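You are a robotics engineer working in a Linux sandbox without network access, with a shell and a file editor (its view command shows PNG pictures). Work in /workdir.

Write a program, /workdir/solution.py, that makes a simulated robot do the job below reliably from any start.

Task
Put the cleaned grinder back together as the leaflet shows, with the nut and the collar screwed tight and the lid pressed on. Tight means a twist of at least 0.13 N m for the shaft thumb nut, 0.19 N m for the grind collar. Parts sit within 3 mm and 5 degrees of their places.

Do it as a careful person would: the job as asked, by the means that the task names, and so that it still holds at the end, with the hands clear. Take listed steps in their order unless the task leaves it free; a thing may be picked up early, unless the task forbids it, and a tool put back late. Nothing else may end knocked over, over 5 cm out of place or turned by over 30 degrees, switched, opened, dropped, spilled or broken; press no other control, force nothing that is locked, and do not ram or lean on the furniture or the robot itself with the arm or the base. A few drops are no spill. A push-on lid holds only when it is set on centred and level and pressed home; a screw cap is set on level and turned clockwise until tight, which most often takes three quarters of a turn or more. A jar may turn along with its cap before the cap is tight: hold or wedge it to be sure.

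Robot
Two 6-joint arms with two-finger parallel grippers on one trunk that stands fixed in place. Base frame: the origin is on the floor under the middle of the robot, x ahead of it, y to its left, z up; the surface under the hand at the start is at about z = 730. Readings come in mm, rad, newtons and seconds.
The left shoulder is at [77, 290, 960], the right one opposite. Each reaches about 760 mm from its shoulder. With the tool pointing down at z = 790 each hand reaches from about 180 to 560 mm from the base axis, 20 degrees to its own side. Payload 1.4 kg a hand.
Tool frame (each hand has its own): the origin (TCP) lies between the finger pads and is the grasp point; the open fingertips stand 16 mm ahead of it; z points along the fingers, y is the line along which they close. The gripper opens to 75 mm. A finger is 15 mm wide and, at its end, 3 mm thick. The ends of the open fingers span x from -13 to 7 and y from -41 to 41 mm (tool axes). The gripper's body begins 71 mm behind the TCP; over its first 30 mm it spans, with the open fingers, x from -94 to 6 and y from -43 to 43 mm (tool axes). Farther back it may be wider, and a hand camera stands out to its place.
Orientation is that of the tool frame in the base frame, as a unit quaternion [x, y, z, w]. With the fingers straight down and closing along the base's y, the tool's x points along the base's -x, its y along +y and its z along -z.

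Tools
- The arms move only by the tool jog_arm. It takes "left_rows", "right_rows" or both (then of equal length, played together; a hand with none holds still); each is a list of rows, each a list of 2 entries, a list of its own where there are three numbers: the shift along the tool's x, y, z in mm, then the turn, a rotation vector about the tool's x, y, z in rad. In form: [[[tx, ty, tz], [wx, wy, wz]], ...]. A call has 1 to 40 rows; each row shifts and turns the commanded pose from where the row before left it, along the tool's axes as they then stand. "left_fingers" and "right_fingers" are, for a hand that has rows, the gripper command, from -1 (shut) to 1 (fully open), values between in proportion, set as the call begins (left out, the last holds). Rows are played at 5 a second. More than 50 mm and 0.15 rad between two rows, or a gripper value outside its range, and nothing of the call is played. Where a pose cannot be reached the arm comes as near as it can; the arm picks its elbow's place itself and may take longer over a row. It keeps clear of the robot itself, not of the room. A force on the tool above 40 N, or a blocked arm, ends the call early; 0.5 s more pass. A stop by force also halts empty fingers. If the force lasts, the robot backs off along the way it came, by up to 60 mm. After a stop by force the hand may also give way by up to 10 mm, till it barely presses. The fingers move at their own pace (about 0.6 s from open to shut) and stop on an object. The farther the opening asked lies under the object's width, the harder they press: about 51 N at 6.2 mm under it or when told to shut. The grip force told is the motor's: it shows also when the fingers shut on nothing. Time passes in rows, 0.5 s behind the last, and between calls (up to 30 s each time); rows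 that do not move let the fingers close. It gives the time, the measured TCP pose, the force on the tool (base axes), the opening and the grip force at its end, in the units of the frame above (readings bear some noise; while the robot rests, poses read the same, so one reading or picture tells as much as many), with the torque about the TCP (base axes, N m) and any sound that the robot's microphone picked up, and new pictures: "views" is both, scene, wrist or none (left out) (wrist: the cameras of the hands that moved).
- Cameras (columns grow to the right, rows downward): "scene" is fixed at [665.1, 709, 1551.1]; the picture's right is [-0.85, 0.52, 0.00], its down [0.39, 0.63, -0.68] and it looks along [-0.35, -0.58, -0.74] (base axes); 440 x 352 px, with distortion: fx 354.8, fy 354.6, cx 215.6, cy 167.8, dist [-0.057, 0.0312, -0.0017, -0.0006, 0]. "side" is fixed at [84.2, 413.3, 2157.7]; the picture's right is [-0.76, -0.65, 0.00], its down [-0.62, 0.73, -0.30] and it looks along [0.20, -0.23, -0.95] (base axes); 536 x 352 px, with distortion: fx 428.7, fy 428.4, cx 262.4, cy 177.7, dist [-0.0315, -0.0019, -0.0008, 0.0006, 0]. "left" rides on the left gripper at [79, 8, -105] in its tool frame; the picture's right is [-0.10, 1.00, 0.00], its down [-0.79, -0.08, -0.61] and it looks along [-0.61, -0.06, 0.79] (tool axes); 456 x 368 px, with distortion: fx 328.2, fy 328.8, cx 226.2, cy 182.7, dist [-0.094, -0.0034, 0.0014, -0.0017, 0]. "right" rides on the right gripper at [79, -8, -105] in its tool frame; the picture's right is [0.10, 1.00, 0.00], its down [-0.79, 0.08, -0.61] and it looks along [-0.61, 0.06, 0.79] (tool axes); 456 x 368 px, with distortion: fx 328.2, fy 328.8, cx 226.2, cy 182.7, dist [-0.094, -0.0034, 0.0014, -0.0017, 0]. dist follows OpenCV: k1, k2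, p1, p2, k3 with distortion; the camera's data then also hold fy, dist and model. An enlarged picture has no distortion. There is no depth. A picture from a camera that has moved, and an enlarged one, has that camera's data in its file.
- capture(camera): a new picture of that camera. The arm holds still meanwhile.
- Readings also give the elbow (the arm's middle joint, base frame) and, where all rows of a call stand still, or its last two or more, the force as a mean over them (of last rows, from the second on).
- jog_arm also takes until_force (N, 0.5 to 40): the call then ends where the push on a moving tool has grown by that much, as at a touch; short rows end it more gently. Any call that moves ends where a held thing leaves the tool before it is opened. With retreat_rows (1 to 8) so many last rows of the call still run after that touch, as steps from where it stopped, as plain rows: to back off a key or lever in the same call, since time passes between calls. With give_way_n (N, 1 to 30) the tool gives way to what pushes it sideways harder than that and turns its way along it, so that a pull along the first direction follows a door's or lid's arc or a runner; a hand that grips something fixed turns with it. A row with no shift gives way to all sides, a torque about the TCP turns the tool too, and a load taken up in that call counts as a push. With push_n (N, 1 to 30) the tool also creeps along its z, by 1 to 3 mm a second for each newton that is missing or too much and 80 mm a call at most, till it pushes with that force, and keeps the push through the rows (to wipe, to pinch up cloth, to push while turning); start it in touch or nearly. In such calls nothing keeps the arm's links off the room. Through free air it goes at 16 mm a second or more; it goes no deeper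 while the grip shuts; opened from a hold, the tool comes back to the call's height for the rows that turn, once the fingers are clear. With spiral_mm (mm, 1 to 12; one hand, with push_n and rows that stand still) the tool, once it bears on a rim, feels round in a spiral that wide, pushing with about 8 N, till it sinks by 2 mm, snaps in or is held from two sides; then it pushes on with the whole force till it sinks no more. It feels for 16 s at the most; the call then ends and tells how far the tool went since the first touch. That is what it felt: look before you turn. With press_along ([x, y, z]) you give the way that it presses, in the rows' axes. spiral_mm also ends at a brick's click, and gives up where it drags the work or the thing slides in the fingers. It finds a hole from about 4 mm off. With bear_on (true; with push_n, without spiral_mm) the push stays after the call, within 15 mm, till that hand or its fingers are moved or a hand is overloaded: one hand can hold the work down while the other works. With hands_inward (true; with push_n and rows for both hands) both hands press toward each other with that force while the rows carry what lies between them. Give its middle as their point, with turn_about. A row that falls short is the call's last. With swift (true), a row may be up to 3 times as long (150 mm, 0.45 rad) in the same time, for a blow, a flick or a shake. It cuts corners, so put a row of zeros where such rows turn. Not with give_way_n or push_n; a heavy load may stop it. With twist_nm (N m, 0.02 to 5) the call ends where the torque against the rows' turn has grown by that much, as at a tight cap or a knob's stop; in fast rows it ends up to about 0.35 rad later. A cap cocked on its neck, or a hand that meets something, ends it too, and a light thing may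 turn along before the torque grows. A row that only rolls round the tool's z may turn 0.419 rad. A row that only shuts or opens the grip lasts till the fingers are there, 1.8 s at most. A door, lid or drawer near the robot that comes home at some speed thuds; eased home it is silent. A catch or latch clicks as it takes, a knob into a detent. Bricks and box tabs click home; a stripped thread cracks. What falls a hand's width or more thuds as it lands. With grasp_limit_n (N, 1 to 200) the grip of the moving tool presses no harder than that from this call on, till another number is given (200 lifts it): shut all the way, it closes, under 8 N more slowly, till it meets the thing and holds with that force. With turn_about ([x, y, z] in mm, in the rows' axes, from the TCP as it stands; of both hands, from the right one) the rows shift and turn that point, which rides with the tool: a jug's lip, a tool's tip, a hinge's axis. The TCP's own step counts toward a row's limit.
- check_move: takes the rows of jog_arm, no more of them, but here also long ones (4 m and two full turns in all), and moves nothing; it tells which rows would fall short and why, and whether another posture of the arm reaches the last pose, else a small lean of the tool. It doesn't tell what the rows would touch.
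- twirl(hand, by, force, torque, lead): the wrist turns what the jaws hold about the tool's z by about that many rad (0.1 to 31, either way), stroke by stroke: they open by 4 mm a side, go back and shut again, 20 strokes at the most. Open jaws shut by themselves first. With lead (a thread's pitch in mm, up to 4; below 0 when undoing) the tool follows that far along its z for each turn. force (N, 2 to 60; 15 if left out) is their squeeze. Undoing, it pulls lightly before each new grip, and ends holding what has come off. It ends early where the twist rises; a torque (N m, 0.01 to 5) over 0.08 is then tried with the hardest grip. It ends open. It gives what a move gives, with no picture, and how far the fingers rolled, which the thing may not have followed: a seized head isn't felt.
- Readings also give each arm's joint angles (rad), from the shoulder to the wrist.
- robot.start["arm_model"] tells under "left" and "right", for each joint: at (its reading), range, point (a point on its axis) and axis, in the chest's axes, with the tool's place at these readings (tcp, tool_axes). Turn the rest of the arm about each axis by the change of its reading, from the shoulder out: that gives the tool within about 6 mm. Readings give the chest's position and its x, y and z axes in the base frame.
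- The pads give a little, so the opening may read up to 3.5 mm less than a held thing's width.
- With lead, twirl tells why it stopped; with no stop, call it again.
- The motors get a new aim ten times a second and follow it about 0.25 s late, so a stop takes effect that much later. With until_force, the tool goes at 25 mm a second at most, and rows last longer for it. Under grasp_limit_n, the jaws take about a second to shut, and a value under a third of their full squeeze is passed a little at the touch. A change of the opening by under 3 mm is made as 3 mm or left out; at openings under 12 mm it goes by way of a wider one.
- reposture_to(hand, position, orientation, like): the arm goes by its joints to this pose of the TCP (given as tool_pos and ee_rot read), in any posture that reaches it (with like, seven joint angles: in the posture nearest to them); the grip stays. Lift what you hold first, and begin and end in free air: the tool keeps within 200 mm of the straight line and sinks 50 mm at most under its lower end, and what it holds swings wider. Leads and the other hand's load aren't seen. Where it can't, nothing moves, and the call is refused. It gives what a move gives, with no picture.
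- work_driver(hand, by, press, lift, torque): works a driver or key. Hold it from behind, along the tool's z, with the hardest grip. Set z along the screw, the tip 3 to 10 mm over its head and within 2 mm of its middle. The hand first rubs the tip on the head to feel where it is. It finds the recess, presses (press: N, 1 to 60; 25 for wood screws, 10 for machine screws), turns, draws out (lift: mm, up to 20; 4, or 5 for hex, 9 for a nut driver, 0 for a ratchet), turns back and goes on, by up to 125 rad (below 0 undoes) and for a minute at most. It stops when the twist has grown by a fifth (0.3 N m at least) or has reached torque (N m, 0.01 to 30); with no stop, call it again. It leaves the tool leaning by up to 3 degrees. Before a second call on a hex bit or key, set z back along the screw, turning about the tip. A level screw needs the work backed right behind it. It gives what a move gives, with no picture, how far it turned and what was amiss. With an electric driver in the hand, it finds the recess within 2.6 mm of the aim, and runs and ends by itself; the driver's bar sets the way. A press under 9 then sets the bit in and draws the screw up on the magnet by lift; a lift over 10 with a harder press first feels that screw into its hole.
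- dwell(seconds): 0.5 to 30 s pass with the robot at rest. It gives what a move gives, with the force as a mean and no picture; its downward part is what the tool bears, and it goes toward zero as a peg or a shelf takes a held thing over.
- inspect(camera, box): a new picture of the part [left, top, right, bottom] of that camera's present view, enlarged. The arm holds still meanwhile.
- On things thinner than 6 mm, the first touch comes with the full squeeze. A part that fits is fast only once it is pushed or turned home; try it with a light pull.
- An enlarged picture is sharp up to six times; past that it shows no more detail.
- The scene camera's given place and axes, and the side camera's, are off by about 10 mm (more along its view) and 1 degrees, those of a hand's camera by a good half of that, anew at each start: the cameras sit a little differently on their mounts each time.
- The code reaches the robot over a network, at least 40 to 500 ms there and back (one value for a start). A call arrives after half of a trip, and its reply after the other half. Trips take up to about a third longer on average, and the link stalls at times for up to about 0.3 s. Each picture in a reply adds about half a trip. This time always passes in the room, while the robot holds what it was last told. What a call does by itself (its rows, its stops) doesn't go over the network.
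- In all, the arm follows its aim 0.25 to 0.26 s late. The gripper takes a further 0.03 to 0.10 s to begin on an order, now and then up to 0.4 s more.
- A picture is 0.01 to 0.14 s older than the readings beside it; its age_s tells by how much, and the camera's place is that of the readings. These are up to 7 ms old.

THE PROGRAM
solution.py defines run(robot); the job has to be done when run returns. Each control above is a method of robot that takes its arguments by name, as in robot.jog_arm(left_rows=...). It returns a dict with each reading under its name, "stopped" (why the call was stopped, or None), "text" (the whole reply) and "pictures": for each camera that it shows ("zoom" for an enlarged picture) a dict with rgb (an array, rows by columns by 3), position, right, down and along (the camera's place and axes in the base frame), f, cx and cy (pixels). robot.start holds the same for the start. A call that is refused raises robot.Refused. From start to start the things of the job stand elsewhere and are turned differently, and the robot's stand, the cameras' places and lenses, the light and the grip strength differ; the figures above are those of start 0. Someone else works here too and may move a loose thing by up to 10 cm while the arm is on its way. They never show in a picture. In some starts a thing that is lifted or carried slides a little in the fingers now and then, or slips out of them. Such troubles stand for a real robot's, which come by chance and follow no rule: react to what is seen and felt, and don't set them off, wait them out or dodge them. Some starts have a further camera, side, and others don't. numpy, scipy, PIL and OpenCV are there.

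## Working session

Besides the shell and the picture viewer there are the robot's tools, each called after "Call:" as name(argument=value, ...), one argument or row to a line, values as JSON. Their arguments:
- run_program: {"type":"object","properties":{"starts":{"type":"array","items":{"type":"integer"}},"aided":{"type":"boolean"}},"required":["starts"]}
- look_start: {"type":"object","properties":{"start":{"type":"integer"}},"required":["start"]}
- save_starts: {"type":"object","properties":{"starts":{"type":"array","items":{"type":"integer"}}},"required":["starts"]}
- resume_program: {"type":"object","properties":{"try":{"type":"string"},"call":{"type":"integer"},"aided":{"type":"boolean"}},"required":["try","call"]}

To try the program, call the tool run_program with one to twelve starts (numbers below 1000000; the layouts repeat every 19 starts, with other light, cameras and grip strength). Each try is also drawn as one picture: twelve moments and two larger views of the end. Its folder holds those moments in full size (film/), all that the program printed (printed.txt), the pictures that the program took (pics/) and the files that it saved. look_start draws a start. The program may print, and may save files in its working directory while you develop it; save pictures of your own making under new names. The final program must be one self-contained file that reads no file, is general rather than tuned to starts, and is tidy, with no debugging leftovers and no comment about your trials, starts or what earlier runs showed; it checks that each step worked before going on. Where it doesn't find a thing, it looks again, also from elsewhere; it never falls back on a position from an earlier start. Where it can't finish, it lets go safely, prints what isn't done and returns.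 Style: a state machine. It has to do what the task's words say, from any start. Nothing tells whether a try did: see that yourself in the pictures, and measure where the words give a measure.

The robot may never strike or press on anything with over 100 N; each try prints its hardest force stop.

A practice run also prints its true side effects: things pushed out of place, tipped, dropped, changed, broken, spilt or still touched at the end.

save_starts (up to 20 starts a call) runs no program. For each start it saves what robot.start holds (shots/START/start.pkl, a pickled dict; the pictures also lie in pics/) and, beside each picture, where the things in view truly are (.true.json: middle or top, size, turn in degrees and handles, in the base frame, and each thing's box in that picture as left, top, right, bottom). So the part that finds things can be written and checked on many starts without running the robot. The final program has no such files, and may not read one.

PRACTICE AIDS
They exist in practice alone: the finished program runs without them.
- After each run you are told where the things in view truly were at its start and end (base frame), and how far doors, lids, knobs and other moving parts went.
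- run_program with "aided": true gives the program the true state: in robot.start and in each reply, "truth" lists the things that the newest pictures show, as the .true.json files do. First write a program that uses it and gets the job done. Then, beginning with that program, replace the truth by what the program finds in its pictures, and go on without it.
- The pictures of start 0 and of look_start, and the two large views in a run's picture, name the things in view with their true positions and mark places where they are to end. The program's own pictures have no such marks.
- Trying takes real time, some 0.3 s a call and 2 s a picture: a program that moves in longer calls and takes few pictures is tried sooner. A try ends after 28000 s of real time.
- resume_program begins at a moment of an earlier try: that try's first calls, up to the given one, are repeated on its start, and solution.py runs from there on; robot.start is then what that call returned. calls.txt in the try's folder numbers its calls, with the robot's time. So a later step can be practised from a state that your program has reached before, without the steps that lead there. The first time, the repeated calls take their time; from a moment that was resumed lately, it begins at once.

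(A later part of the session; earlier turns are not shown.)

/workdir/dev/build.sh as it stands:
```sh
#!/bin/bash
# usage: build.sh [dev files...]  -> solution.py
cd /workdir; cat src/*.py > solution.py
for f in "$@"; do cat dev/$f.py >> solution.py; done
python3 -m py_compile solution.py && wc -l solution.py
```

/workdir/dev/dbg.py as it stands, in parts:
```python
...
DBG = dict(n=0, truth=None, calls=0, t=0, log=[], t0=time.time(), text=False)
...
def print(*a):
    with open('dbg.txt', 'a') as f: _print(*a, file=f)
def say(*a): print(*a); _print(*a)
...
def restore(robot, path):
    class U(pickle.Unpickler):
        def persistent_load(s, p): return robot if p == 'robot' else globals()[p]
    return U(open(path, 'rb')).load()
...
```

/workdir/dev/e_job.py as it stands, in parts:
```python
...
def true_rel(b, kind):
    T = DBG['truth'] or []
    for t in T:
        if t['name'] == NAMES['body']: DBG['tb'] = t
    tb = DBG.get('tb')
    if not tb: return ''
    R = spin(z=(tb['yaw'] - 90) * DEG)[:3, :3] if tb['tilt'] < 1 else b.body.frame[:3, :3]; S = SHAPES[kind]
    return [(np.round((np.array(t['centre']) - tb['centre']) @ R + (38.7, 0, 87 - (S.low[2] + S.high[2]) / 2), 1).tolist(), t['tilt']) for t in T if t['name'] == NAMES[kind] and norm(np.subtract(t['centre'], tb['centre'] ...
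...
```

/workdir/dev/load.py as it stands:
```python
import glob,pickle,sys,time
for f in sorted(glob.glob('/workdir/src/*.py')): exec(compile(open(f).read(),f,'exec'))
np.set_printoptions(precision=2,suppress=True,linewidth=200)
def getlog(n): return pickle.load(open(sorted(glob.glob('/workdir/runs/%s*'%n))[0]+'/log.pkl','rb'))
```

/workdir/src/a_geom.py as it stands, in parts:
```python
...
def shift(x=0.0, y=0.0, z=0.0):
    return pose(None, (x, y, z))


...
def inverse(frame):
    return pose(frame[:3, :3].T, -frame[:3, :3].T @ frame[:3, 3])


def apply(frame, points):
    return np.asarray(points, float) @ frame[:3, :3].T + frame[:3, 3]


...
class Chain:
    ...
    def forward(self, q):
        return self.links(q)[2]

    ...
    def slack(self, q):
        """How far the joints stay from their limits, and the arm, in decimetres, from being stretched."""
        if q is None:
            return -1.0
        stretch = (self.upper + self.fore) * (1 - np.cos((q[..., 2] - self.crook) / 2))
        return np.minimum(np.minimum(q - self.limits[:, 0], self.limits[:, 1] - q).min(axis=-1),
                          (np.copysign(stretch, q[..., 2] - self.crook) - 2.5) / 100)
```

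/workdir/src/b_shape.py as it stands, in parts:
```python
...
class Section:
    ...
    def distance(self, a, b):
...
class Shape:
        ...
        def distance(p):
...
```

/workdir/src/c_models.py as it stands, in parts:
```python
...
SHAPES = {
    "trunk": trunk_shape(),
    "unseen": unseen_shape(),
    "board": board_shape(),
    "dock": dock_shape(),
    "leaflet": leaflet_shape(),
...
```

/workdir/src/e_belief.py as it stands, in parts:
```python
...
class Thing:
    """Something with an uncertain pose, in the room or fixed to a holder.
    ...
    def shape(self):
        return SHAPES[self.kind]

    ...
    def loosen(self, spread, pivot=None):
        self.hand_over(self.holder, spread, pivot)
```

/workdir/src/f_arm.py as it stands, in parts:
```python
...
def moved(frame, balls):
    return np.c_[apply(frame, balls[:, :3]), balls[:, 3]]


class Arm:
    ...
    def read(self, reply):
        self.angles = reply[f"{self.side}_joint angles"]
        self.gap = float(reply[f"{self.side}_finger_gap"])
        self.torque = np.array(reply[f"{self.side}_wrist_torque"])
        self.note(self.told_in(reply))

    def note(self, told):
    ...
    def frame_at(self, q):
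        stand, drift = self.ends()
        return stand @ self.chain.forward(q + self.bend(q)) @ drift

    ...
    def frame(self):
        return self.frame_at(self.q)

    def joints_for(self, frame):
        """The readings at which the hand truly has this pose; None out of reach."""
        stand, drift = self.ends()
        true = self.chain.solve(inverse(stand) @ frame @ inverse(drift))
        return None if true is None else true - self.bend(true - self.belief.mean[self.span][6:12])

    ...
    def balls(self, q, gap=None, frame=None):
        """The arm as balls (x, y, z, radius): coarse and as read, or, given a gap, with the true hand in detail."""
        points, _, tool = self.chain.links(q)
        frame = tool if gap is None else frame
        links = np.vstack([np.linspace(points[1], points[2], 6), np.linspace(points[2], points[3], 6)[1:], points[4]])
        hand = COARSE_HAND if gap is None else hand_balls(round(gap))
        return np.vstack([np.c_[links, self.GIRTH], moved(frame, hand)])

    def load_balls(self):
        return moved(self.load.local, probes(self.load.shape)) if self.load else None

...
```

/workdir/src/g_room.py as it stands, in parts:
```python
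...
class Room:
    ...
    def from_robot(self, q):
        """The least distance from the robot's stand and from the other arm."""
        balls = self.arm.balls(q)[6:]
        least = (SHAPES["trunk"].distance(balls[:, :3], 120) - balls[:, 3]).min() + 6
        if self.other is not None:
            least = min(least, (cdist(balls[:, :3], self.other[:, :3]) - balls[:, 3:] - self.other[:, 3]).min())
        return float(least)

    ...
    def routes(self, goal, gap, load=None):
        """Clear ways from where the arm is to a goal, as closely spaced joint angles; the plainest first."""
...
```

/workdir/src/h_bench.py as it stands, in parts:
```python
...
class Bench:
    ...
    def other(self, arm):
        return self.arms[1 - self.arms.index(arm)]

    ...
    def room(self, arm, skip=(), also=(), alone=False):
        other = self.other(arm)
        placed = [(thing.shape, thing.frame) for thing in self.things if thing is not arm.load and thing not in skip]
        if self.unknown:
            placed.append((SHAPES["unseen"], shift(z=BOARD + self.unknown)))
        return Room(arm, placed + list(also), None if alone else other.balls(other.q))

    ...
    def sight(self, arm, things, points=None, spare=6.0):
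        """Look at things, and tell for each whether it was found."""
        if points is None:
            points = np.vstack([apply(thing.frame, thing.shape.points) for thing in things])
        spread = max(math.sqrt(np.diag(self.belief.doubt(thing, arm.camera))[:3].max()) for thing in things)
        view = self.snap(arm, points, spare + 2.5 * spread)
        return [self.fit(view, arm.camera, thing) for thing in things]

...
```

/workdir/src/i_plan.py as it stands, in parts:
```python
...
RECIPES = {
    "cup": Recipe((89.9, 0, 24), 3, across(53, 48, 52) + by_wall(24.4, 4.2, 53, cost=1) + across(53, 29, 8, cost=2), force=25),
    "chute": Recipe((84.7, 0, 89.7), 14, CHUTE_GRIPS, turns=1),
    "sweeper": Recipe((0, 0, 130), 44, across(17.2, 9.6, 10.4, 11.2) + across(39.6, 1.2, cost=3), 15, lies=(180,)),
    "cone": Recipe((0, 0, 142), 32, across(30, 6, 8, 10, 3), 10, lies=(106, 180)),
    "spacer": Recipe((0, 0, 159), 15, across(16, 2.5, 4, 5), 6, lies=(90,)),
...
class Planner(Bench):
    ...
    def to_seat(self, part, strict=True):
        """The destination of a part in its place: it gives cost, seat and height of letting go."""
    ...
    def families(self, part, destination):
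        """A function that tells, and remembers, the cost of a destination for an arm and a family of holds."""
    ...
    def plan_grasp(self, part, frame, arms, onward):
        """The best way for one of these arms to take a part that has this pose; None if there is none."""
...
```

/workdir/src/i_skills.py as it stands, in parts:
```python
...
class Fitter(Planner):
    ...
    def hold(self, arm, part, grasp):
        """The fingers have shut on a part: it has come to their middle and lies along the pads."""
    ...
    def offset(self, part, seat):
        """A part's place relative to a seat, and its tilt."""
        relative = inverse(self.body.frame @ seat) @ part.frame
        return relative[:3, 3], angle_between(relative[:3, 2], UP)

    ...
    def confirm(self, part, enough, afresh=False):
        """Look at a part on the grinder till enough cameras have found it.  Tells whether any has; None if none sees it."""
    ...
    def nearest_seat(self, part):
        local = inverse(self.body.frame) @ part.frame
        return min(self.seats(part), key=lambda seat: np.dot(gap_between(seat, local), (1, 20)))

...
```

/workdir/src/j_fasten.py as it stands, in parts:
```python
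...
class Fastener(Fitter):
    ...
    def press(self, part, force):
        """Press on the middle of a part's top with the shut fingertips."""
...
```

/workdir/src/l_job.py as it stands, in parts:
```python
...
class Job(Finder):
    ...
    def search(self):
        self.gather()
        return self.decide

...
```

```bash
cd /workdir; cat > dev/lg.py <<'EOF'
import sys,glob,re
run,pat=sys.argv[1],sys.argv[2] if len(sys.argv)>2 else ''
f=sorted(glob.glob('/workdir/runs/%s'%run))[-1]+'/dbg.txt'; L=open(f).read().split('\n')
if pat:
    i=next(k for k,l in enumerate(L) if re.search(pat,l)); n=int(sys.argv[3]) if len(sys.argv)>3 else 60
    L=L[i+min(n,0):i+max(n,1)]
for l in L:
    if re.search(r'pic\d+ . (body|fingers) 0\.',l): continue
    l=re.sub(r'\s+',' ',l).replace('[ ','[').replace('moved(cam)','mv').replace('np.float64','')
    l=re.sub(r'(-?\d+\.\d)\d+',r'\1',l) if not re.search('pic|misfit|locate|lag',l) else l
    print(l[:190])
EOF
python3 dev/lg.py 037_start9 '== fetch chute' 70; python3 dev/lg.py 037_start0 '== seat chute' 45
```

```text
== fetch chute [c124 t180 r255]
 plan_grasp 0.3s ('left', 5.4, 22.0, 36.0, 'pitch 56/35', 'pad [-0. 0. 6.]')
 plan_grasp 0.0s ('left', 5.4, 22.0, 36.0, 'pitch 56/35', 'pad [-0. 0. 6.]')
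 grip ((36.0),) -> 36.2 read-aim [0.3 0.5 0.9]
 settle miss [-0.8 -0.9 -0.9 ] bias [0. 0. 0.]
 pic12 l chute 0.67/169 mv [-0. 0.3 -0.4] err [-6.4 -1.8 1.2] tilt 90.0/90
 grip ((27.0),) -> 27.2 read-aim [-0.4 0.8 0.4]
 settle miss [-0.0 -1.2 -0.4] bias [0. 0. 0.]
 grip (0, 200) -> 20.8 read-aim [-0.4 0.6 0.5]
== seat chute [c132 t193 r264]
 pic13 l chute 0.80/186 mv [-0.1 -0.8 0.3] err [-5.2 -2.1 -1.1] tilt 1.3/0
 glide miss [-0.1 -2.1 1.3] bias [-0.1 -1.6 1.0]
 pic14 l chute 0.77/186 mv [0. -0. -0.1] err [-5.6 -2.2 -0.5] tilt 0.9/0
 pic15 r chute 0.67/289 mv [-0. 0.8 -0. ] err [-5.6 -2.1 0.3] tilt 0.4/0
 glide miss [2.0 1.4 0.7] bias [0.8 -0.9 1.4]
 pic16 l chute 0.74/185 mv [-0. -0. 0.1] err [-6.1 -1.9 0.1] tilt 0.9/1
 pic17 r chute 0.66/291 mv [-0. 0. -0.] err [-6. -1.9 0.1] tilt 0.8/1
 glide miss [-0.2 -0.6 1.0] bias [0.7 -1.2 1.8]
 pic18 l chute 0.76/185 mv [-0. -0. 0.] err [-5.2 -1.5 -0.2] tilt 0.9/1
 pic19 r chute 0.67/288 mv [0. 0.1 -0. ] err [-5.2 -1.5 -0.1] tilt 0.9/1
 glide miss [-0.2 -0.1 0.8] bias [0.6 -1.2 2.2 ]
 advance miss [-0.6 0.9 -3.9]
 offset [-0.4 1.0 14.3] tilt 0.5
 wiggle miss [0.4 0.5 -0.8]
 offset [0.4 0.6 14.2] tilt 0.4
 wiggle miss [0.6 -1.5 9.8]
 offset [1.0 -1.7 3.1] tilt 1.4
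 advance miss [0.8 -1.9 1.6]
 offset [1.2 -2.2 4.1] tilt 1.5
 advance miss [0.6 -0.5 -3.2]
 offset [1.0 -0.7 2.0] tilt 1.6
 wiggle miss [-0.2 -0.6 0.3]
 offset [-0.2 -0.7 0.6] tilt 0.3
 pic20 l chute 0.81/186 mv [-0. 0. 0.2] err [-5. -2.2 -0.4] tilt 0.1/0
 pic21 r chute 0.74/239 mv [0.1 0.3 0. ] err [-5.1 -2.1 -0.1] tilt 0.4/0
 offset [0.9 0.0 0.3] tilt 0.3
 grip (26.8,) -> 26.8 read-aim [0.2 0.7 0.3]
== check chute [c161 t245 r343]
 pic22 l chute 0.92/207 mv [-1. 1.4 0.8] err [-5.6 -2.2 -0.2] tilt 2.9/4
 pic23 r chute 0.77/220 mv [-0.2 0.1 0.2] err [-5.3 -1.9 -0.2] tilt 3.3/4
 confirm True
 offset [-0.0 -1.2 -1.5] tilt 3.4
 misfit 0.54 true [([71.7, -1.0, 89.0], 4)]
 misfit 0.54 true [([71.7, -1.0, 89.0], 4)]
The chute is in its place.
== choose None [c163 t245 r346]
CHECKPOINT 2 call 163
[c163 t245 r346]

== seat chute [c111 t153 r219]
 pic14 r chute 0.77/273 mv [0.1 0.1 0.5] err [1.6 3.6 0.6] tilt 0.8/1
 glide miss [-0.0 2.4 2.3] bias [-0.0 2. 1.8]
 pic15 r chute 0.85/62 mv [0. -0. -0.] err [1.6 3.1 1.2] tilt 1.2/2
 pic16 l chute 0.70/310 mv [-0. -0.2 0.2] err [1.7 3.1 1.1] tilt 1.2/2
 glide miss [1.7 -0.8 2.0] bias [0.8 1.5 2.9 ]
 pic17 r chute 0.89/53 mv [-0. 0. -0.] err [1.1 3. 0.9] tilt 0.9/1
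 pic18 l chute 0.69/282 mv [-0. -0.1 0. ] err [1.1 3. 0.9] tilt 0.9/1
 glide miss [0.6 0.1 2.6] bias [1.1 1.6 3.9]
 advance miss [-0.7 -1.3 -4.0]
 offset [0.2 1.3 14.4] tilt 0.3
 wiggle miss [0.7 0.3 -0.2]
 offset [-0.6 -0.3 13.6] tilt 0.2
 wiggle miss [2.8 0.1 -0.8]
 offset [-3.0 -0.4 13.3] tilt 0.3
 advance miss [2.1 1.0 -6.9]
 offset [-2.2 -1.3 12.8] tilt 0.3
 wiggle miss [2.5 0.4 -1.5]
 offset [-2.8 -0.9 13.2] tilt 0.6
 wiggle miss [1.6 -2.0 -1.5]
 offset [-1.7 1.5 13.8] tilt 0.3
 pic19 r chute 0.87/52 mv [-0.2 0.1 -0.1] err [1.4 3.8 0.5] tilt 0.9/0
 pic20 l chute 0.70/311 mv [0.3 -0.1 0. ] err [1.7 3.9 0.5] tilt 0.3/0
 offset [-1.1 0.4 14.4] tilt 0.2
 glide miss [0.8 0.2 1.0] bias [1.8 1.8 4.7]
 pic21 r chute 0.89/53 mv [-0. 0. 0.] err [2.2 3.4 1.2] tilt 1.2/1
 pic22 l chute 0.70/284 mv [-0.2 -0.1 -0.1] err [2. 3.5 1.1] tilt 1.1/1
 glide miss [2.6 -2.4 -0.1] bias [3.1 0.6 4.6]
 pic23 r chute 0.89/57 mv [-0. 0. 0.] err [1.8 3.8 0.7] tilt 1.1/1
 pic24 l chute 0.67/304 mv [0.1 -0.1 0. ] err [1.9 3.8 0.6] tilt 1.0/1
 glide miss [-1.5 1.8 0.5] bias [2.5 1.3 4.9 ]
 pic25 r chute 0.88/60 mv [-0. -0. 0.] err [2.1 3.2 0.2] tilt 0.9/1
```

```bash
cd /workdir; grep -h misfit runs/037_*/dbg.txt | uniq; cat dev/sheet.py; python3 dev/sheet.py 037_start9 "20-23" 4 0.55; python3 dev/lg.py 037_start0 '== recover chute' 75 | grep -v pic
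```

```text
   misfit 0.25 true [([88.1, 0.9, 24.0], 0)]
   misfit 0.83 true [([70.9, 0.5, 88.0], 5)]
   misfit 0.37 true [([89.7, 1.0, 24.0], 0)]
   misfit 0.76 true [([71.7, -0.0, 88.0], 5)]
   misfit 0.22 true [([89.0, -1.2, 24.2], 4)]
   misfit 0.76 true [([71.9, -0.9, 88.2], 9)]
   misfit 0.20 true [([89.1, -0.9, 24.2], 4)]
   misfit 0.59 true [([71.4, -0.6, 88.3], 9)]
   misfit 0.26 true [([89.7, 0.1, 24.0], 7)]
   misfit 0.71 true [([71.2, 0.1, 88.4], 9)]
   misfit 0.28 true [([90.7, -0.0, 24.0], 0)]
   misfit 0.54 true [([71.7, -1.0, 89.0], 4)]
import sys,glob,cv2,numpy as np
# usage: sheet.py RUN[_start] "1,2,5-8" cols scale
d=sorted(glob.glob('/workdir/runs/%s*'%sys.argv[1]))[0]; ns=[]
for p in sys.argv[2].split(','):
    a=p.split('-'); ns+=list(range(int(a[0]),int(a[-1])+1))
cols=int(sys.argv[3]) if len(sys.argv)>3 else 3; sc=float(sys.argv[4]) if len(sys.argv)>4 else 0.7
W,H=int(684*sc),int(560*sc)
ims=[cv2.resize(cv2.imread('%s/dbg/%03d.jpg'%(d,n)),(W,H),interpolation=cv2.INTER_AREA) for n in ns if glob.glob('%s/dbg/%03d.jpg'%(d,n))]
ims+=[ims[0]*0]*(-len(ims)%cols)
cv2.imwrite('/workdir/tmp/a.png',np.vstack([np.hstack(ims[i:i+cols]) for i in range(0,len(ims),cols)]))
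== recover chute [c249 t424 r541]
== lay_aside chute [c252 t428 r544]
 glide miss [1.3 3.5 3.5] bias [0. 0. 0.]
 advance miss [-0.1 -0.2 -2.3]
 grip (27.2,) -> 27.2 read-aim [0.4 -0.2 0.2]
== fetch chute [c298 t447 r560]
 plan_grasp 0.1s ('left', 3.0, 21.5, 35.5, 'pitch 53/30', 'pad [-14. 0. 33.]')
 plan_grasp 0.0s ('left', 2.9, 21.5, 35.5, 'pitch 51/30', 'pad [-14. 0. 33.]')
 grip ((35.5),) -> 35.0 read-aim [0.3 -0.6 2.3]
 grip ((35.5),) -> 35.0 read-aim [0.2 -1.2 2.3]
 settle miss [-0.2 0.6 -1.2] bias [0.2 0.7 -1.1]
 grip ((26.5),) -> 26.0 read-aim [0.2 -1.8 2.4]
 grip ((26.5),) -> 26.0 read-aim [-0.4 0.0 1.1]
 settle miss [0.2 -1.6 0.5] bias [0.0 1.2 -1.8]
 grip (0, 200) -> 21.2 read-aim [-0.3 -0.3 1.3]
== seat chute [c316 t471 r572]
 glide miss [1.1 -2.9 1.8] bias [0.9 -2.3 1.4]
 glide miss [1.1 0.2 1.6] bias [1.4 -2.2 2.2]
 glide miss [0.2 1.6 0.0] bias [1.5 -1.5 2.3 ]
 glide miss [0.4 1.0 2.9] bias [1.7 -1.1 3.4]
 advance miss [0.2 1.0 -3.3]
 offset [-0.6 -0.9 13.6] tilt 0.6
 wiggle miss [1.1 2.0 -1.0]
 offset [-1.0 -2.2 13.5] tilt 0.2
 wiggle miss [0.4 0.3 -0.8 ]
 offset [-0.4 -0.9 13.3] tilt 0.6
 advance miss [0.5 0.2 -7.2]
 offset [-0.3 -0.7 13.3] tilt 0.6
 wiggle miss [1.2 0.3 -1.0]
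 offset [-1.2 -0.3 13.4] tilt 0.2
 wiggle miss [0.3 -0.1 -0.4 ]
 offset [-0.5 -0.1 12.7] tilt 0.4
 offset [0.0 -1.1 14.5] tilt 0.6
 glide miss [-0.1 0.5 0.8] bias [1.6 -0.7 4.1]
 advance miss [0.2 -0.1 -3.8]
 offset [-0.5 0.2 14.2 ] tilt 0.4
 wiggle miss [0.3 -0.2 -0.6]
 offset [-0.5 0.2 13.7] tilt 0.2
 wiggle miss [-0.2 -0.9 10.9]
 offset [-0.3 1.3 1.6] tilt 0.7
 advance miss [-0.4 -1.0 -0.8 ]
 offset [-0.3 1.4 6.5] tilt 0.8
 advance miss [-0.2 -1.1 -5.0]
 offset [-0.4 1.5 3.8] tilt 0.7
 wiggle miss [-0.0 -1.2 2.8]
 offset [-0.3 1.5 -0.1] tilt 0.4
 offset [0.3 0.2 0.6] tilt 0.5
 grip (27.2,) -> 27.2 read-aim [0.4 0.4 0.0]
== check chute [c373 t578 r668]
```

View /workdir/tmp/a.png

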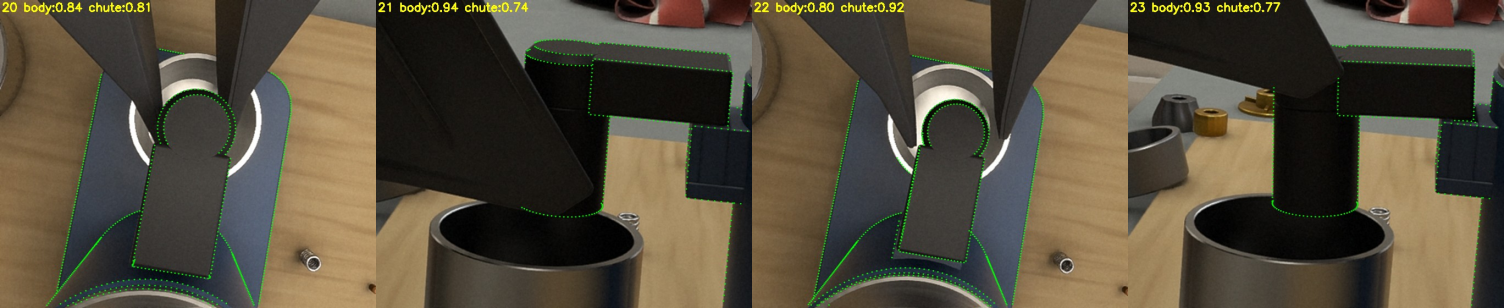

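```bash
cd /workdir; grep -i chute dev/truth_all.txt truth_all.txt 2>/dev/null | cut -c1-200 | head -8; python3 - <<'EOF'
import json,glob
for n in (0,1,3,4,6):
    for f in glob.glob('shots/%d/pics/*scene*.true.json'%n):
        d=json.load(open(f)); d=d if isinstance(d,list) else d.get('things',d)
        for t in d:
            if 'chute' in t['name']: print(n,t)
EOF
grep CHECKPOINT runs/037_start11/dbg.txt
cat > dev/x.py <<'EOF'
LIMIT = 600
def work(robot):
    b = restore(robot, '/workdir/runs/037_start11/cp_02.pkl'); DBG['text'] = True
    part = [p for p in b.parts if p.kind == 'chute'][0]
    S = SHAPES['chute']; local = part.local
    for force in (15, 30):
        real = Thing.local
        class P: pass
        fake = copy.copy(part); fake.anchor = part.anchor @ shift(-36, 0, 0); b.things[b.things.index(part)] = fake
        cmp = b.compare; b.compare = lambda arm, p: b.sight(arm, [b.body])
        r = b.press(fake, force); say(force, r['left_contact_force'], r['right_contact_force'], r['text'][-300:])
        b.things[b.things.index(fake)] = part; b.compare = cmp
        part.loosen((1, 1, 1, .05, .05, .05)); b.confirm(part, 2, True); say(b.offset(part, b.nearest_seat(part)), true_rel(b, 'chute'))
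EOF
dev/build.sh dbg e_common e_job x
```

```text
truth_all.txt:  grinder chute        [319, 210, 757] [22, 50, 40] yaw -172 tilt 23 [729, 785] 
truth_all.txt:  grinder chute        [649, 15, 757] [22, 50, 40] yaw -4 tilt 23 [729, 785] 
truth_all.txt:  grinder chute        [257, 111, 741] [22, 50, 40] yaw -151 tilt 90 [730, 752] 
truth_all.txt:  grinder chute        [260, 258, 757] [22, 50, 40] yaw 22 tilt 23 [729, 785] 
truth_all.txt:  grinder chute        [444, 210, 761] [22, 50, 40] yaw -90 tilt 3 [740, 782] 
truth_all.txt:  grinder chute        [302, 195, 741] [22, 50, 40] yaw -177 tilt 90 [730, 752] 
truth_all.txt:  grinder chute        [236, -113, 750] [22, 50, 40] yaw -88 tilt 4 [728, 771] 
truth_all.txt:  grinder chute        [207, 203, 757] [22, 50, 40] yaw 138 tilt 23 [729, 785] 
0 {'name': 'grinder chute', 'centre': [319.0, 210.0, 757.0], 'size': [22.0, 50.0, 40.0], 'yaw': -172.0, 'tilt': 23, 'foot_top_z': [729.0, 785.0], 'box': [219, 184, 237, 204]}
1 {'name': 'grinder chute', 'centre': [649.0, 15.0, 757.0], 'size': [22.0, 50.0, 40.0], 'yaw': -4.0, 'tilt': 23, 'foot_top_z': [729.0, 785.0], 'box': [166, 207, 178, 224]}
3 {'name': 'grinder chute', 'centre': [260.0, 258.0, 757.0], 'size': [22.0, 50.0, 40.0], 'yaw': 22.0, 'tilt': 23, 'foot_top_z': [729.0, 785.0], 'box': [196, 165, 213, 179]}
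4 {'name': 'grinder chute', 'centre': [444.0, 210.0, 761.0], 'size': [22.0, 50.0, 40.0], 'yaw': -90.0, 'tilt': 3, 'foot_top_z': [740.0, 782.0], 'box': [227, 202, 246, 220]}
6 {'name': 'grinder chute', 'centre': [236.0, -113.0, 750.0], 'size': [22.0, 50.0, 40.0], 'yaw': -88.0, 'tilt': 4, 'foot_top_z': [728.0, 771.0], 'box': [248, 144, 264, 158]}
CHECKPOINT 0 call 74
CHECKPOINT 1 call 100
CHECKPOINT 2 call 190
2865 solution.py
```

Call:
resume_program(
  try="037_start11",
  call=190,
  aided=true,
)

```text
start 11: the program ran to its end; ended at 331 s after 27 calls; force stops 0; side effects: none; picture: runs/038_start11/film.png
truly, at the start (base frame, mm): blue grinder body middle [377.0, -5.0, 827.0], turned -90.0 degrees; catch cup middle [352.0, 194.0, 769.0], turned -95.0 degrees; grinder chute middle [494.0, -8.0, 757.0], turned 177.0 degrees; brass sweeper middle [221.0, 369.0, 741.0], turned 139.0 degrees; cone burr middle [314.0, 322.0, 748.0], turned -79.0 degrees; white spacer middle [380.0, 370.0, 750.0], turned -90.0 degrees; carrier spring middle [339.0, 262.0, 747.0], turned -48.0 degrees; carrier spring middle [455.0, 119.0, 747.0], turned 48.0 degrees; carrier spring middle [389.0, 141.0, 747.0], turned -172.0 degrees; red burr carrier middle [482.0, 179.0, 752.0], turned -169.0 degrees; ring burr middle [492.0, 410.0, 751.0], turned -111.0 degrees; orange bean guard middle [227.0, -267.0, 751.0], turned 127.0 degrees; blue hopper middle [357.0, -307.0, 758.0], turned -165.0 degrees; rubber bellows middle [435.0, -216.0, 759.0], turned 87.0 degrees; shaft thumb nut middle [222.0, 292.0, 736.0], turned -46.0 degrees; grind collar middle [328.0, -134.0, 762.0], turned -72.0 degrees
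truly, at the end (base frame, mm): blue grinder body middle [377.0, -5.0, 827.0], turned -90.0 degrees; catch cup middle [326.0, -6.0, 793.0], turned -59.0 degrees; grinder chute middle [344.0, -5.0, 848.0], turned -90.0 degrees; brass sweeper middle [221.0, 369.0, 741.0], turned 139.0 degrees; cone burr middle [314.0, 322.0, 748.0], turned -79.0 degrees; white spacer middle [380.0, 370.0, 750.0], turned -90.0 degrees; carrier spring middle [339.0, 262.0, 747.0], turned -48.0 degrees; carrier spring middle [455.0, 119.0, 747.0], turned 48.0 degrees; carrier spring middle [389.0, 141.0, 747.0], turned -172.0 degrees; red burr carrier middle [482.0, 179.0, 752.0], turned -169.0 degrees; ring burr middle [492.0, 410.0, 751.0], turned -111.0 degrees; orange bean guard middle [227.0, -267.0, 751.0], turned 127.0 degrees; blue hopper middle [357.0, -307.0, 758.0], turned -165.0 degrees; rubber bellows middle [435.0, -216.0, 759.0], turned 87.0 degrees; shaft thumb nut middle [222.0, 292.0, 736.0], turned -46.0 degrees; grind collar middle [328.0, -134.0, 762.0], turned -72.0 degrees
15 [-0.1, -0.9, 15.6] [0.2, 0.3, 0.2]  27.0
right_grip_force: 0.2
right_joint angles: [-0.414, 0.115, 0.0, 1.62, 1.098, 1.578, -0.007]
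right_elbow: [106.0, -319.8, 1222.0]
left joints allow a turn about the tool's z of: [1.745, 0.0]
chest position: [-0.1, 0.0, 960.1]
chest axes: [[1.0, 0.0, 0.0002], [0.0, 1.0, 0.0], [-0.0002, 0.0, 1.0]]
(array([-0.56, -0.38, -2.28]), 0.08774507611454141) [([71.7, -0.0, 88.0], 5)]
30 [0.5, 0.2, 15.9] [0.5, 1.0, 0.5] p: 74.6
right_grip_force: 0.0
right_joint angles: [0.789, -0.415, 0.0, 2.182, 0.81, 1.555, 0.002]
right_elbow: [-0.9, -360.9, 1201.9]
left joints allow a turn about the tool's z of: [1.745, 0.0]
chest position: [-0.1, 0.0, 960.1]
chest axes: [[1.0, 0.0, 0.0002], [0.0, 1.0, 0.0], [-0.0002, 0.0, 1.0]]
(array([-0.58, -0.62, -2.28]), 0.0862071074457549) [([71.7, -0.0, 88.0], 5)]
[c27 t330 r189]
```

```bash
cd /workdir; for s in 2 3 8 11; do grep -B12 "grip (2[67]" runs/037_start$s/dbg.txt | grep offset | tail -1; done; python3 dev/lg.py 037_start2 '! cup' -6;  python3 dev/lg.py 037_start2 '! cup' 12; python3 dev/lg.py 037_start11 '! chute' -5;  python3 dev/lg.py 037_start11 '! chute' 36 | grep -v '^ *pic'; grep -n "^==" runs/037_start8/dbg.txt | cut -d= -f3 | tr '\n' ' '; grep "locate ring" runs/037_start3/dbg.txt | cut -c10-70 | awk 'NR%5==1'
```

```text
   offset [ 1.44 -0.91  0.91] tilt 1.7
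   offset [0.89 0.03 0.48] tilt 0.4
   offset [ 0.37  0.3  -0.02] tilt 0.6
   offset [1.75 0.66 0.91] tilt 0.7
 grip ((67.0),) -> 67.1 read-aim [0.6 -1.8 2.4]
 settle miss [-1.0 0.4 -0.2] bias [0.3 1.1 -2.0]
 grip ((58.0),) -> 58.1 read-aim [-0.2 -1.1 4.0]
 settle miss [-0.1 0.0 -1.8] bias [0.3 1.1 -2.0]
 grip (0, 25) -> 53.2 read-aim [-0.8 -1.6 2.9]
== seat cup [c80 t123 r194]
! cup: no clear way for the left arm [c81 t127 r200]
! cup: no clear way for the left arm [c81 t127 r200]
 File "solution.py", line 2604, in seat
 seat = self.insert(arm, part)
 File "solution.py", line 1906, in insert
 self.travel(arm, hover)
 ~~~~~~~~~~~^^^^^^^^^^^^
 File "solution.py", line 1367, in travel
 raise Setback(f"no clear way for the {arm.side} arm")

Setback: no clear way for the left arm.
== recover cup [c81 t127 r200]
== lay_aside cup [c83 t131 r203]
 grip ((27.0),) -> 27.4 read-aim [0.6 -1.2 3.0]
 grip ((27.0),) -> 27.4 read-aim [-0.2 -0.5 1.1]
 settle miss [0.5 -0.5 0.9] bias [-0.2 0.8 -2.2]
 grip (0, 200) -> 21.1 read-aim [-0.2 -0.5 1.1]
== seat chute [c114 t163 r264]
! chute: no clear way for the left arm [c116 t169 r273]
! chute: no clear way for the left arm [c116 t169 r273]
 File "solution.py", line 2604, in seat
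 seat = self.insert(arm, part)
 File "solution.py", line 1906, in insert
 self.travel(arm, hover)
 ~~~~~~~~~~~^^^^^^^^^^^^
 File "solution.py", line 1367, in travel
 raise Setback(f"no clear way for the {arm.side} arm")

Setback: no clear way for the left arm.
== recover chute [c116 t169 r273]
== lay_aside chute [c118 t172 r276]
 glide miss [3.9 -1.6 2.5] bias [0. 0. 0.]
 advance miss [1.0 0.8 -0.8]
 grip (27.1,) -> 27.0 read-aim [0.0 0.4 0.1]
== fetch chute [c125 t184 r290]
 plan_grasp 0.0s ('left', 1.1, 21.5, 35.5, 'pitch 2/25', 'pad [-14. 0. 33.]')
 plan_grasp 0.0s ('left', 1.1, 21.5, 35.5, 'pitch 2/25', 'pad [-14. 0. 33.]')
 grip ((35.5),) -> 35.0 read-aim [1.8 -0.6 4.6]
 grip ((35.5),) -> 35.0 read-aim [1.7 -1.0 4.0]
 settle miss [-0.7 0.7 -1.6] bias [-0.7 0.5 -2.3]
 grip ((26.5),) -> 26.2 read-aim [-0.0 -0.9 1.9]
 settle miss [1.0 0.3 0.3] bias [-0.7 0.5 -2.3]
 grip (0, 200) -> 21.1 read-aim [0.0 -0.9 1.9]
== seat chute [c136 t197 r301]
! chute: no clear way for the left arm [c136 t197 r303]
 File "solution.py", line 2604, in seat
 seat = self.insert(arm, part)
 File "solution.py", line 1906, in insert
 self.travel(arm, hover)
 ~~~~~~~~~~~^^^^^^^^^^^^
 File "solution.py", line 1367, in travel
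 raise Setback(f"no clear way for the {arm.side} arm")
 look_over None [c0 t0 r1]  search None [c64 t52 r58]  choose None [c75 t96 r183]  fetch cup [c75 t96 r183]  seat cup [c88 t118 r198]  check cup [c109 t150 r240]  choose None [c111 t150 r242]  fetch chute [c111 t150 r242]  lay_aside chute [c180 t188 r290]  fetch chute [c226 t203 r312]  seat chute [c238 t217 r328]  check chute [c298 t322 r462]  choose None [c300 t322 r464]  ring 0.27 shown 5.4 at [ 405. -105.  751.] 1.0s
 ring 0.00 shown 0.0 at [730. 220. 741.] 0.2s
 ring 0.00 shown 0.0 at [730. 220. 741.] 0.2s
 ring 0.00 shown 0.0 at [730. 220. 741.] 0.1s
 ring 0.00 shown 0.0 at [715. 200. 741.] 0.2s
 ring 0.00 shown 0.0 at [755. 250. 741.] 0.3s
 ring 0.00 shown 0.0 at [765. 245. 741.] 0.1s
 ring 0.00 shown 0.0 at [765. 245. 741.] 0.2s
 ring 0.00 shown 0.0 at [765. 245. 741.] 0.2s
 ring 0.05 shown 2.4 at [680. 155. 741.] 0.3s
 ring 0.05 shown 2.4 at [680. 155. 741.] 0.3s
 ring 0.27 shown 3.3 at [680. 155. 741.] 1.4s
 ring 0.13 shown 1.1 at [665. 150. 741.] 0.5s
 ring 0.13 shown 1.1 at [665. 150. 741.] 0.5s
 ring 0.67 shown 2.3 at [450. 510. 751.] 0.3s
```

```bash
cd /workdir; cat > dev/pans.py <<'EOF'
import sys,glob,cv2,numpy as np
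d=sorted(glob.glob('/workdir/runs/%s'%sys.argv[1]))[-1]; ns=[]
for p in sys.argv[2].split(','):
    a=p.split('-'); ns+=list(range(int(a[0]),int(a[-1])+1))
cols=int(sys.argv[3]); sc=float(sys.argv[4])
ims=[cv2.resize(cv2.imread('%s/pan/%02d.jpg'%(d,n)),None,fx=sc,fy=sc,interpolation=cv2.INTER_AREA) for n in ns]
ims+=[ims[0]*0]*(-len(ims)%cols)
cv2.imwrite('/workdir/tmp/a.png',np.vstack([np.hstack(ims[i:i+cols]) for i in range(0,len(ims),cols)]))
EOF
python3 dev/pans.py 037_start3 1-3 3 0.55; python3 dev/lg.py 037_start3 '== search' 40 | grep -v pic | cut -c1-80
```

```text
== search None [c64 t50 r60]
 locate body 0.74 shown 4.2 at [328.65 81.93 790. ] 4.7s
 locate carrier 0.72 shown 5.0 at [485. 220. 752.] 1.2s
 locate hopper 0.52 shown 5.5 at [310. -310. 758.] 1.1s
 locate guard 0.69 shown 4.7 at [540. -205. 750.] 0.7s
 locate collar 0.56 shown 4.9 at [465. 15. 762.5] 0.8s
 locate bellows 0.37 shown 6.1 at [415. -105. 759.] 2.4s
 locate cup 0.52 shown 6.4 at [345. 210. 792.] 0.8s
 locate lid 0.49 shown 5.7 at [380. -215. 749.] 0.6s
 locate ring 0.27 shown 5.4 at [405. -105. 751.] 1.0s
 locate chute 0.23 shown 5.3 at [420. -85. 755.] 14.4s
 locate sweeper 0.80 shown 3.0 at [310. 600. 736.] 0.6s
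 locate cone 0.68 shown 2.9 at [230. 360. 738.6] 0.4s
 locate nut 0.75 shown 5.6 at [345. 425. 745.92] 0.4s
 locate spacer 0.76 shown 5.1 at [385. 475. 741.9] 0.7s
 locate spring 0.64 shown 5.8 at [445. 340. 747.] 1.1s
 locate spring 0.63 shown 5.2 at [435. 220. 747.] 1.0s
 locate spring 0.62 shown 5.6 at [500. 285. 747.] 1.0s
 peer [415. -105. 759.] right [c69 t82 r185]
 locate bellows 0.35 shown 6.7 at [415. -110. 759.] 2.3s
 locate ring 0.07 shown 4.1 at [255. 260. 751.] 0.4s
 locate chute 0.24 shown 5.2 at [425. -85. 755.] 10.3s
 peer [415. -110. 759.] right [c74 t100 r212]
 locate bellows 0.37 shown 6.8 at [415. -110. 759.] 2.6s
 locate ring 0.07 shown 4.1 at [255. 260. 751.] 0.4s
 locate chute 0.58 shown 5.4 at [260. 260. 755.] 15.3s
 peer [285. 75. 748.] None [c74 t100 r234]
 locate ring 0.00 shown 0.0 at [730. 220. 741.] 0.2s
 peer [465. 15. 748.] left [c79 t124 r248]
 locate ring 0.00 shown 0.0 at [730. 220. 741.] 0.2s
 peer [220. -360. 748.] right [c85 t129 r253]
 locate ring 0.00 shown 0.0 at [730. 220. 741.] 0.2s
 peer [485. 225. 748.] left [c90 t134 r258]
 locate ring 0.00 shown 0.0 at [730. 220. 741.] 0.2s
 peer [545. 585. 748.] left [c95 t138 r262]
 locate ring 0.00 shown 0.0 at [730. 220. 741.] 0.2s
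 peer [345. 85. 748.] None [c95 t138 r263]
 locate ring 0.00 shown 0.0 at [730. 220. 741.] 0.2s
 peer [225. 75. 748.] None [c95 t138 r264]
 locate ring 0.00 shown 0.0 at [730. 220. 741.] 0.2s
```

View /workdir/tmp/a.png

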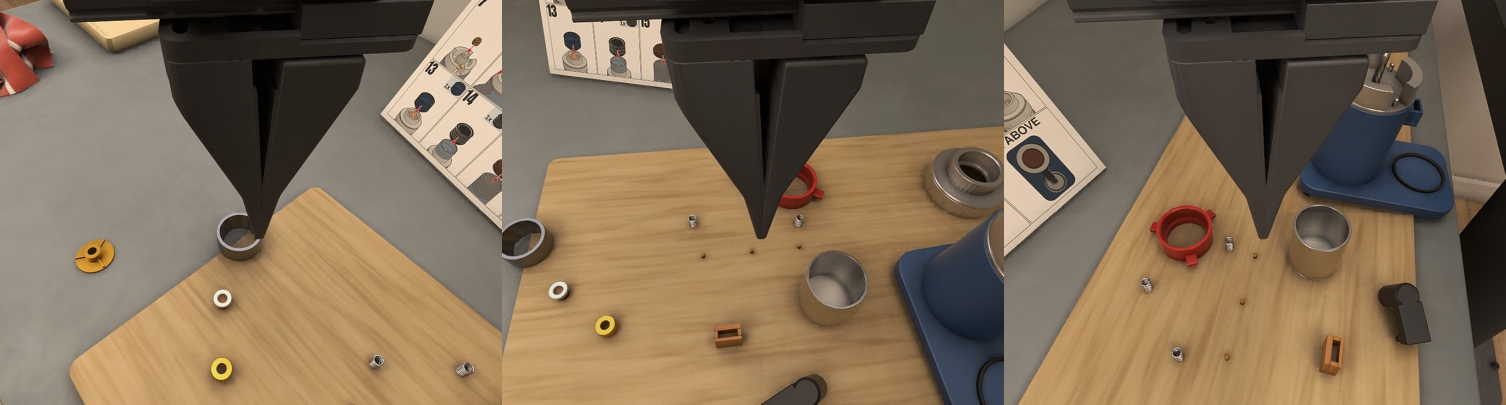

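```bash
cd /workdir; cat > dev/ol.py <<'EOF'
exec(open('/workdir/dev/load.py').read())
class Fake:
    class Refused(Exception): pass
    def check_move(s,**k): return {}
def restore(path):
    class U(pickle.Unpickler):
        def persistent_load(s, p): return Fake() if p == 'robot' else globals()[p]
    return U(open('/workdir/runs/'+path, 'rb')).load()
def place_arm(arm,F,gap=None):
    arm.adrift=True; arm.note(arm.chain.forward(arm.joints_for(F))); arm.aim=arm.told
    if gap is not None: arm.gap=gap
def why(b,arm,q,load=True):
    F=arm.frame_at(q); balls=arm.balls(q,arm.gap,F); n=len(balls)
    if arm.load: balls=np.vstack([balls,moved(F,arm.load_balls())])
    out=[]
    for t in b.things:
        if t is arm.load: continue
        d=t.shape.distance(apply(inverse(t.frame),balls[:,:3]),70)-balls[:,3]
        if d.min()<14: out.append('%s %.1f %s'%(t.kind,d.min(),'load' if d.argmin()>=n else 'link%d'%d.argmin() if d.argmin()<12 else 'hand'))
    return out,'robot %.0f alone %.0f slack %.2f'%(b.room(arm).from_robot(q),b.room(arm,alone=True).from_robot(q),arm.chain.slack(q))
EOF
cat > /tmp/t3.py <<'EOF'
exec(open('/workdir/dev/ol.py').read())
for path,kind in (('037_start11/cp_01.pkl','chute'),('037_start2/cp_00.pkl','cup')):
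    b=restore(path); part=[p for p in b.parts if p.kind==kind][0]
    g=b.plan_grasp(part,part.frame,b.arms[:1],b.families(part,b.to_seat(part))); arm=g.arm
    place_arm(arm,part.frame@g.local,g.width); b.hold(arm,part,g); place_arm(arm,shift(z=30)@arm.frame); o=b.other(arm); place_arm(o,o.home)
    c,seat,drop=b.to_seat(part,False)(arm,inverse(part.local),arm.gap+1)
    print(c,arm.q,why(b,arm,arm.q))
    for h in (0,10,20,40,60,90):
        F=shift(z=h+RECIPES[kind].guide+25)@b.body.frame@seat@inverse(part.local); q=arm.joints_for(F); print(h,q,why(b,arm,q))
        print('  ',len(list(itertools.islice(b.room(arm).routes(q,arm.gap,arm.load_balls()),3))))
EOF
python3 /tmp/t3.py
```

```text
2.6095657668450176 [ 0.43  1.14  0.86  1.06  0.84 -1.31] ([], 'robot 71 alone 71 slack 0.22')
0 [ 1.16  0.14  2.44 -0.43  2.39  0.58] (['body 6.5 load'], 'robot 15 alone 15 slack 0.62')
   0
10 [ 1.16  0.11  2.42 -0.38  2.39  0.58] (['body 6.5 load'], 'robot 22 alone 22 slack 0.63')
   3
20 [ 1.15  0.08  2.4  -0.33  2.39  0.58] (['body 12.9 load'], 'robot 30 alone 30 slack 0.65')
   3
40 [ 1.15  0.03  2.36 -0.24  2.39  0.58] ([], 'robot 48 alone 48 slack 0.69')
   3
60 [ 1.15 -0.02  2.32 -0.15  2.39  0.58] ([], 'robot 66 alone 66 slack 0.72')
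   3
90 [ 1.15 -0.07  2.24 -0.01  2.39  0.58] ([], 'robot 71 alone 71 slack 0.72')
   3
0.39770479755811833 [ 0.52  0.91  1.09  0.84  1.55 -0.04] ([], 'robot 71 alone 71 slack 0.43')
0 [0.97 0.4  1.9  0.56 1.77 0.69] (['body 7.1 load'], 'robot 62 alone 62 slack 0.98')
   0
10 [0.97 0.38 1.88 0.6  1.77 0.69] (['body 7.6 load'], 'robot 71 alone 71 slack 0.94')
   0
20 [0.97 0.36 1.86 0.63 1.77 0.69] ([], 'robot 71 alone 71 slack 0.90')
   0
40 [0.97 0.33 1.81 0.71 1.77 0.69] (['body 7.3 load'], 'robot 71 alone 71 slack 0.83')
   0
60 [0.97 0.31 1.76 0.78 1.77 0.69] (['body 3.2 load'], 'robot 71 alone 71 slack 0.75')
   3
90 [0.96 0.29 1.67 0.9  1.77 0.69] ([], 'robot 71 alone 71 slack 0.64')
   3
```

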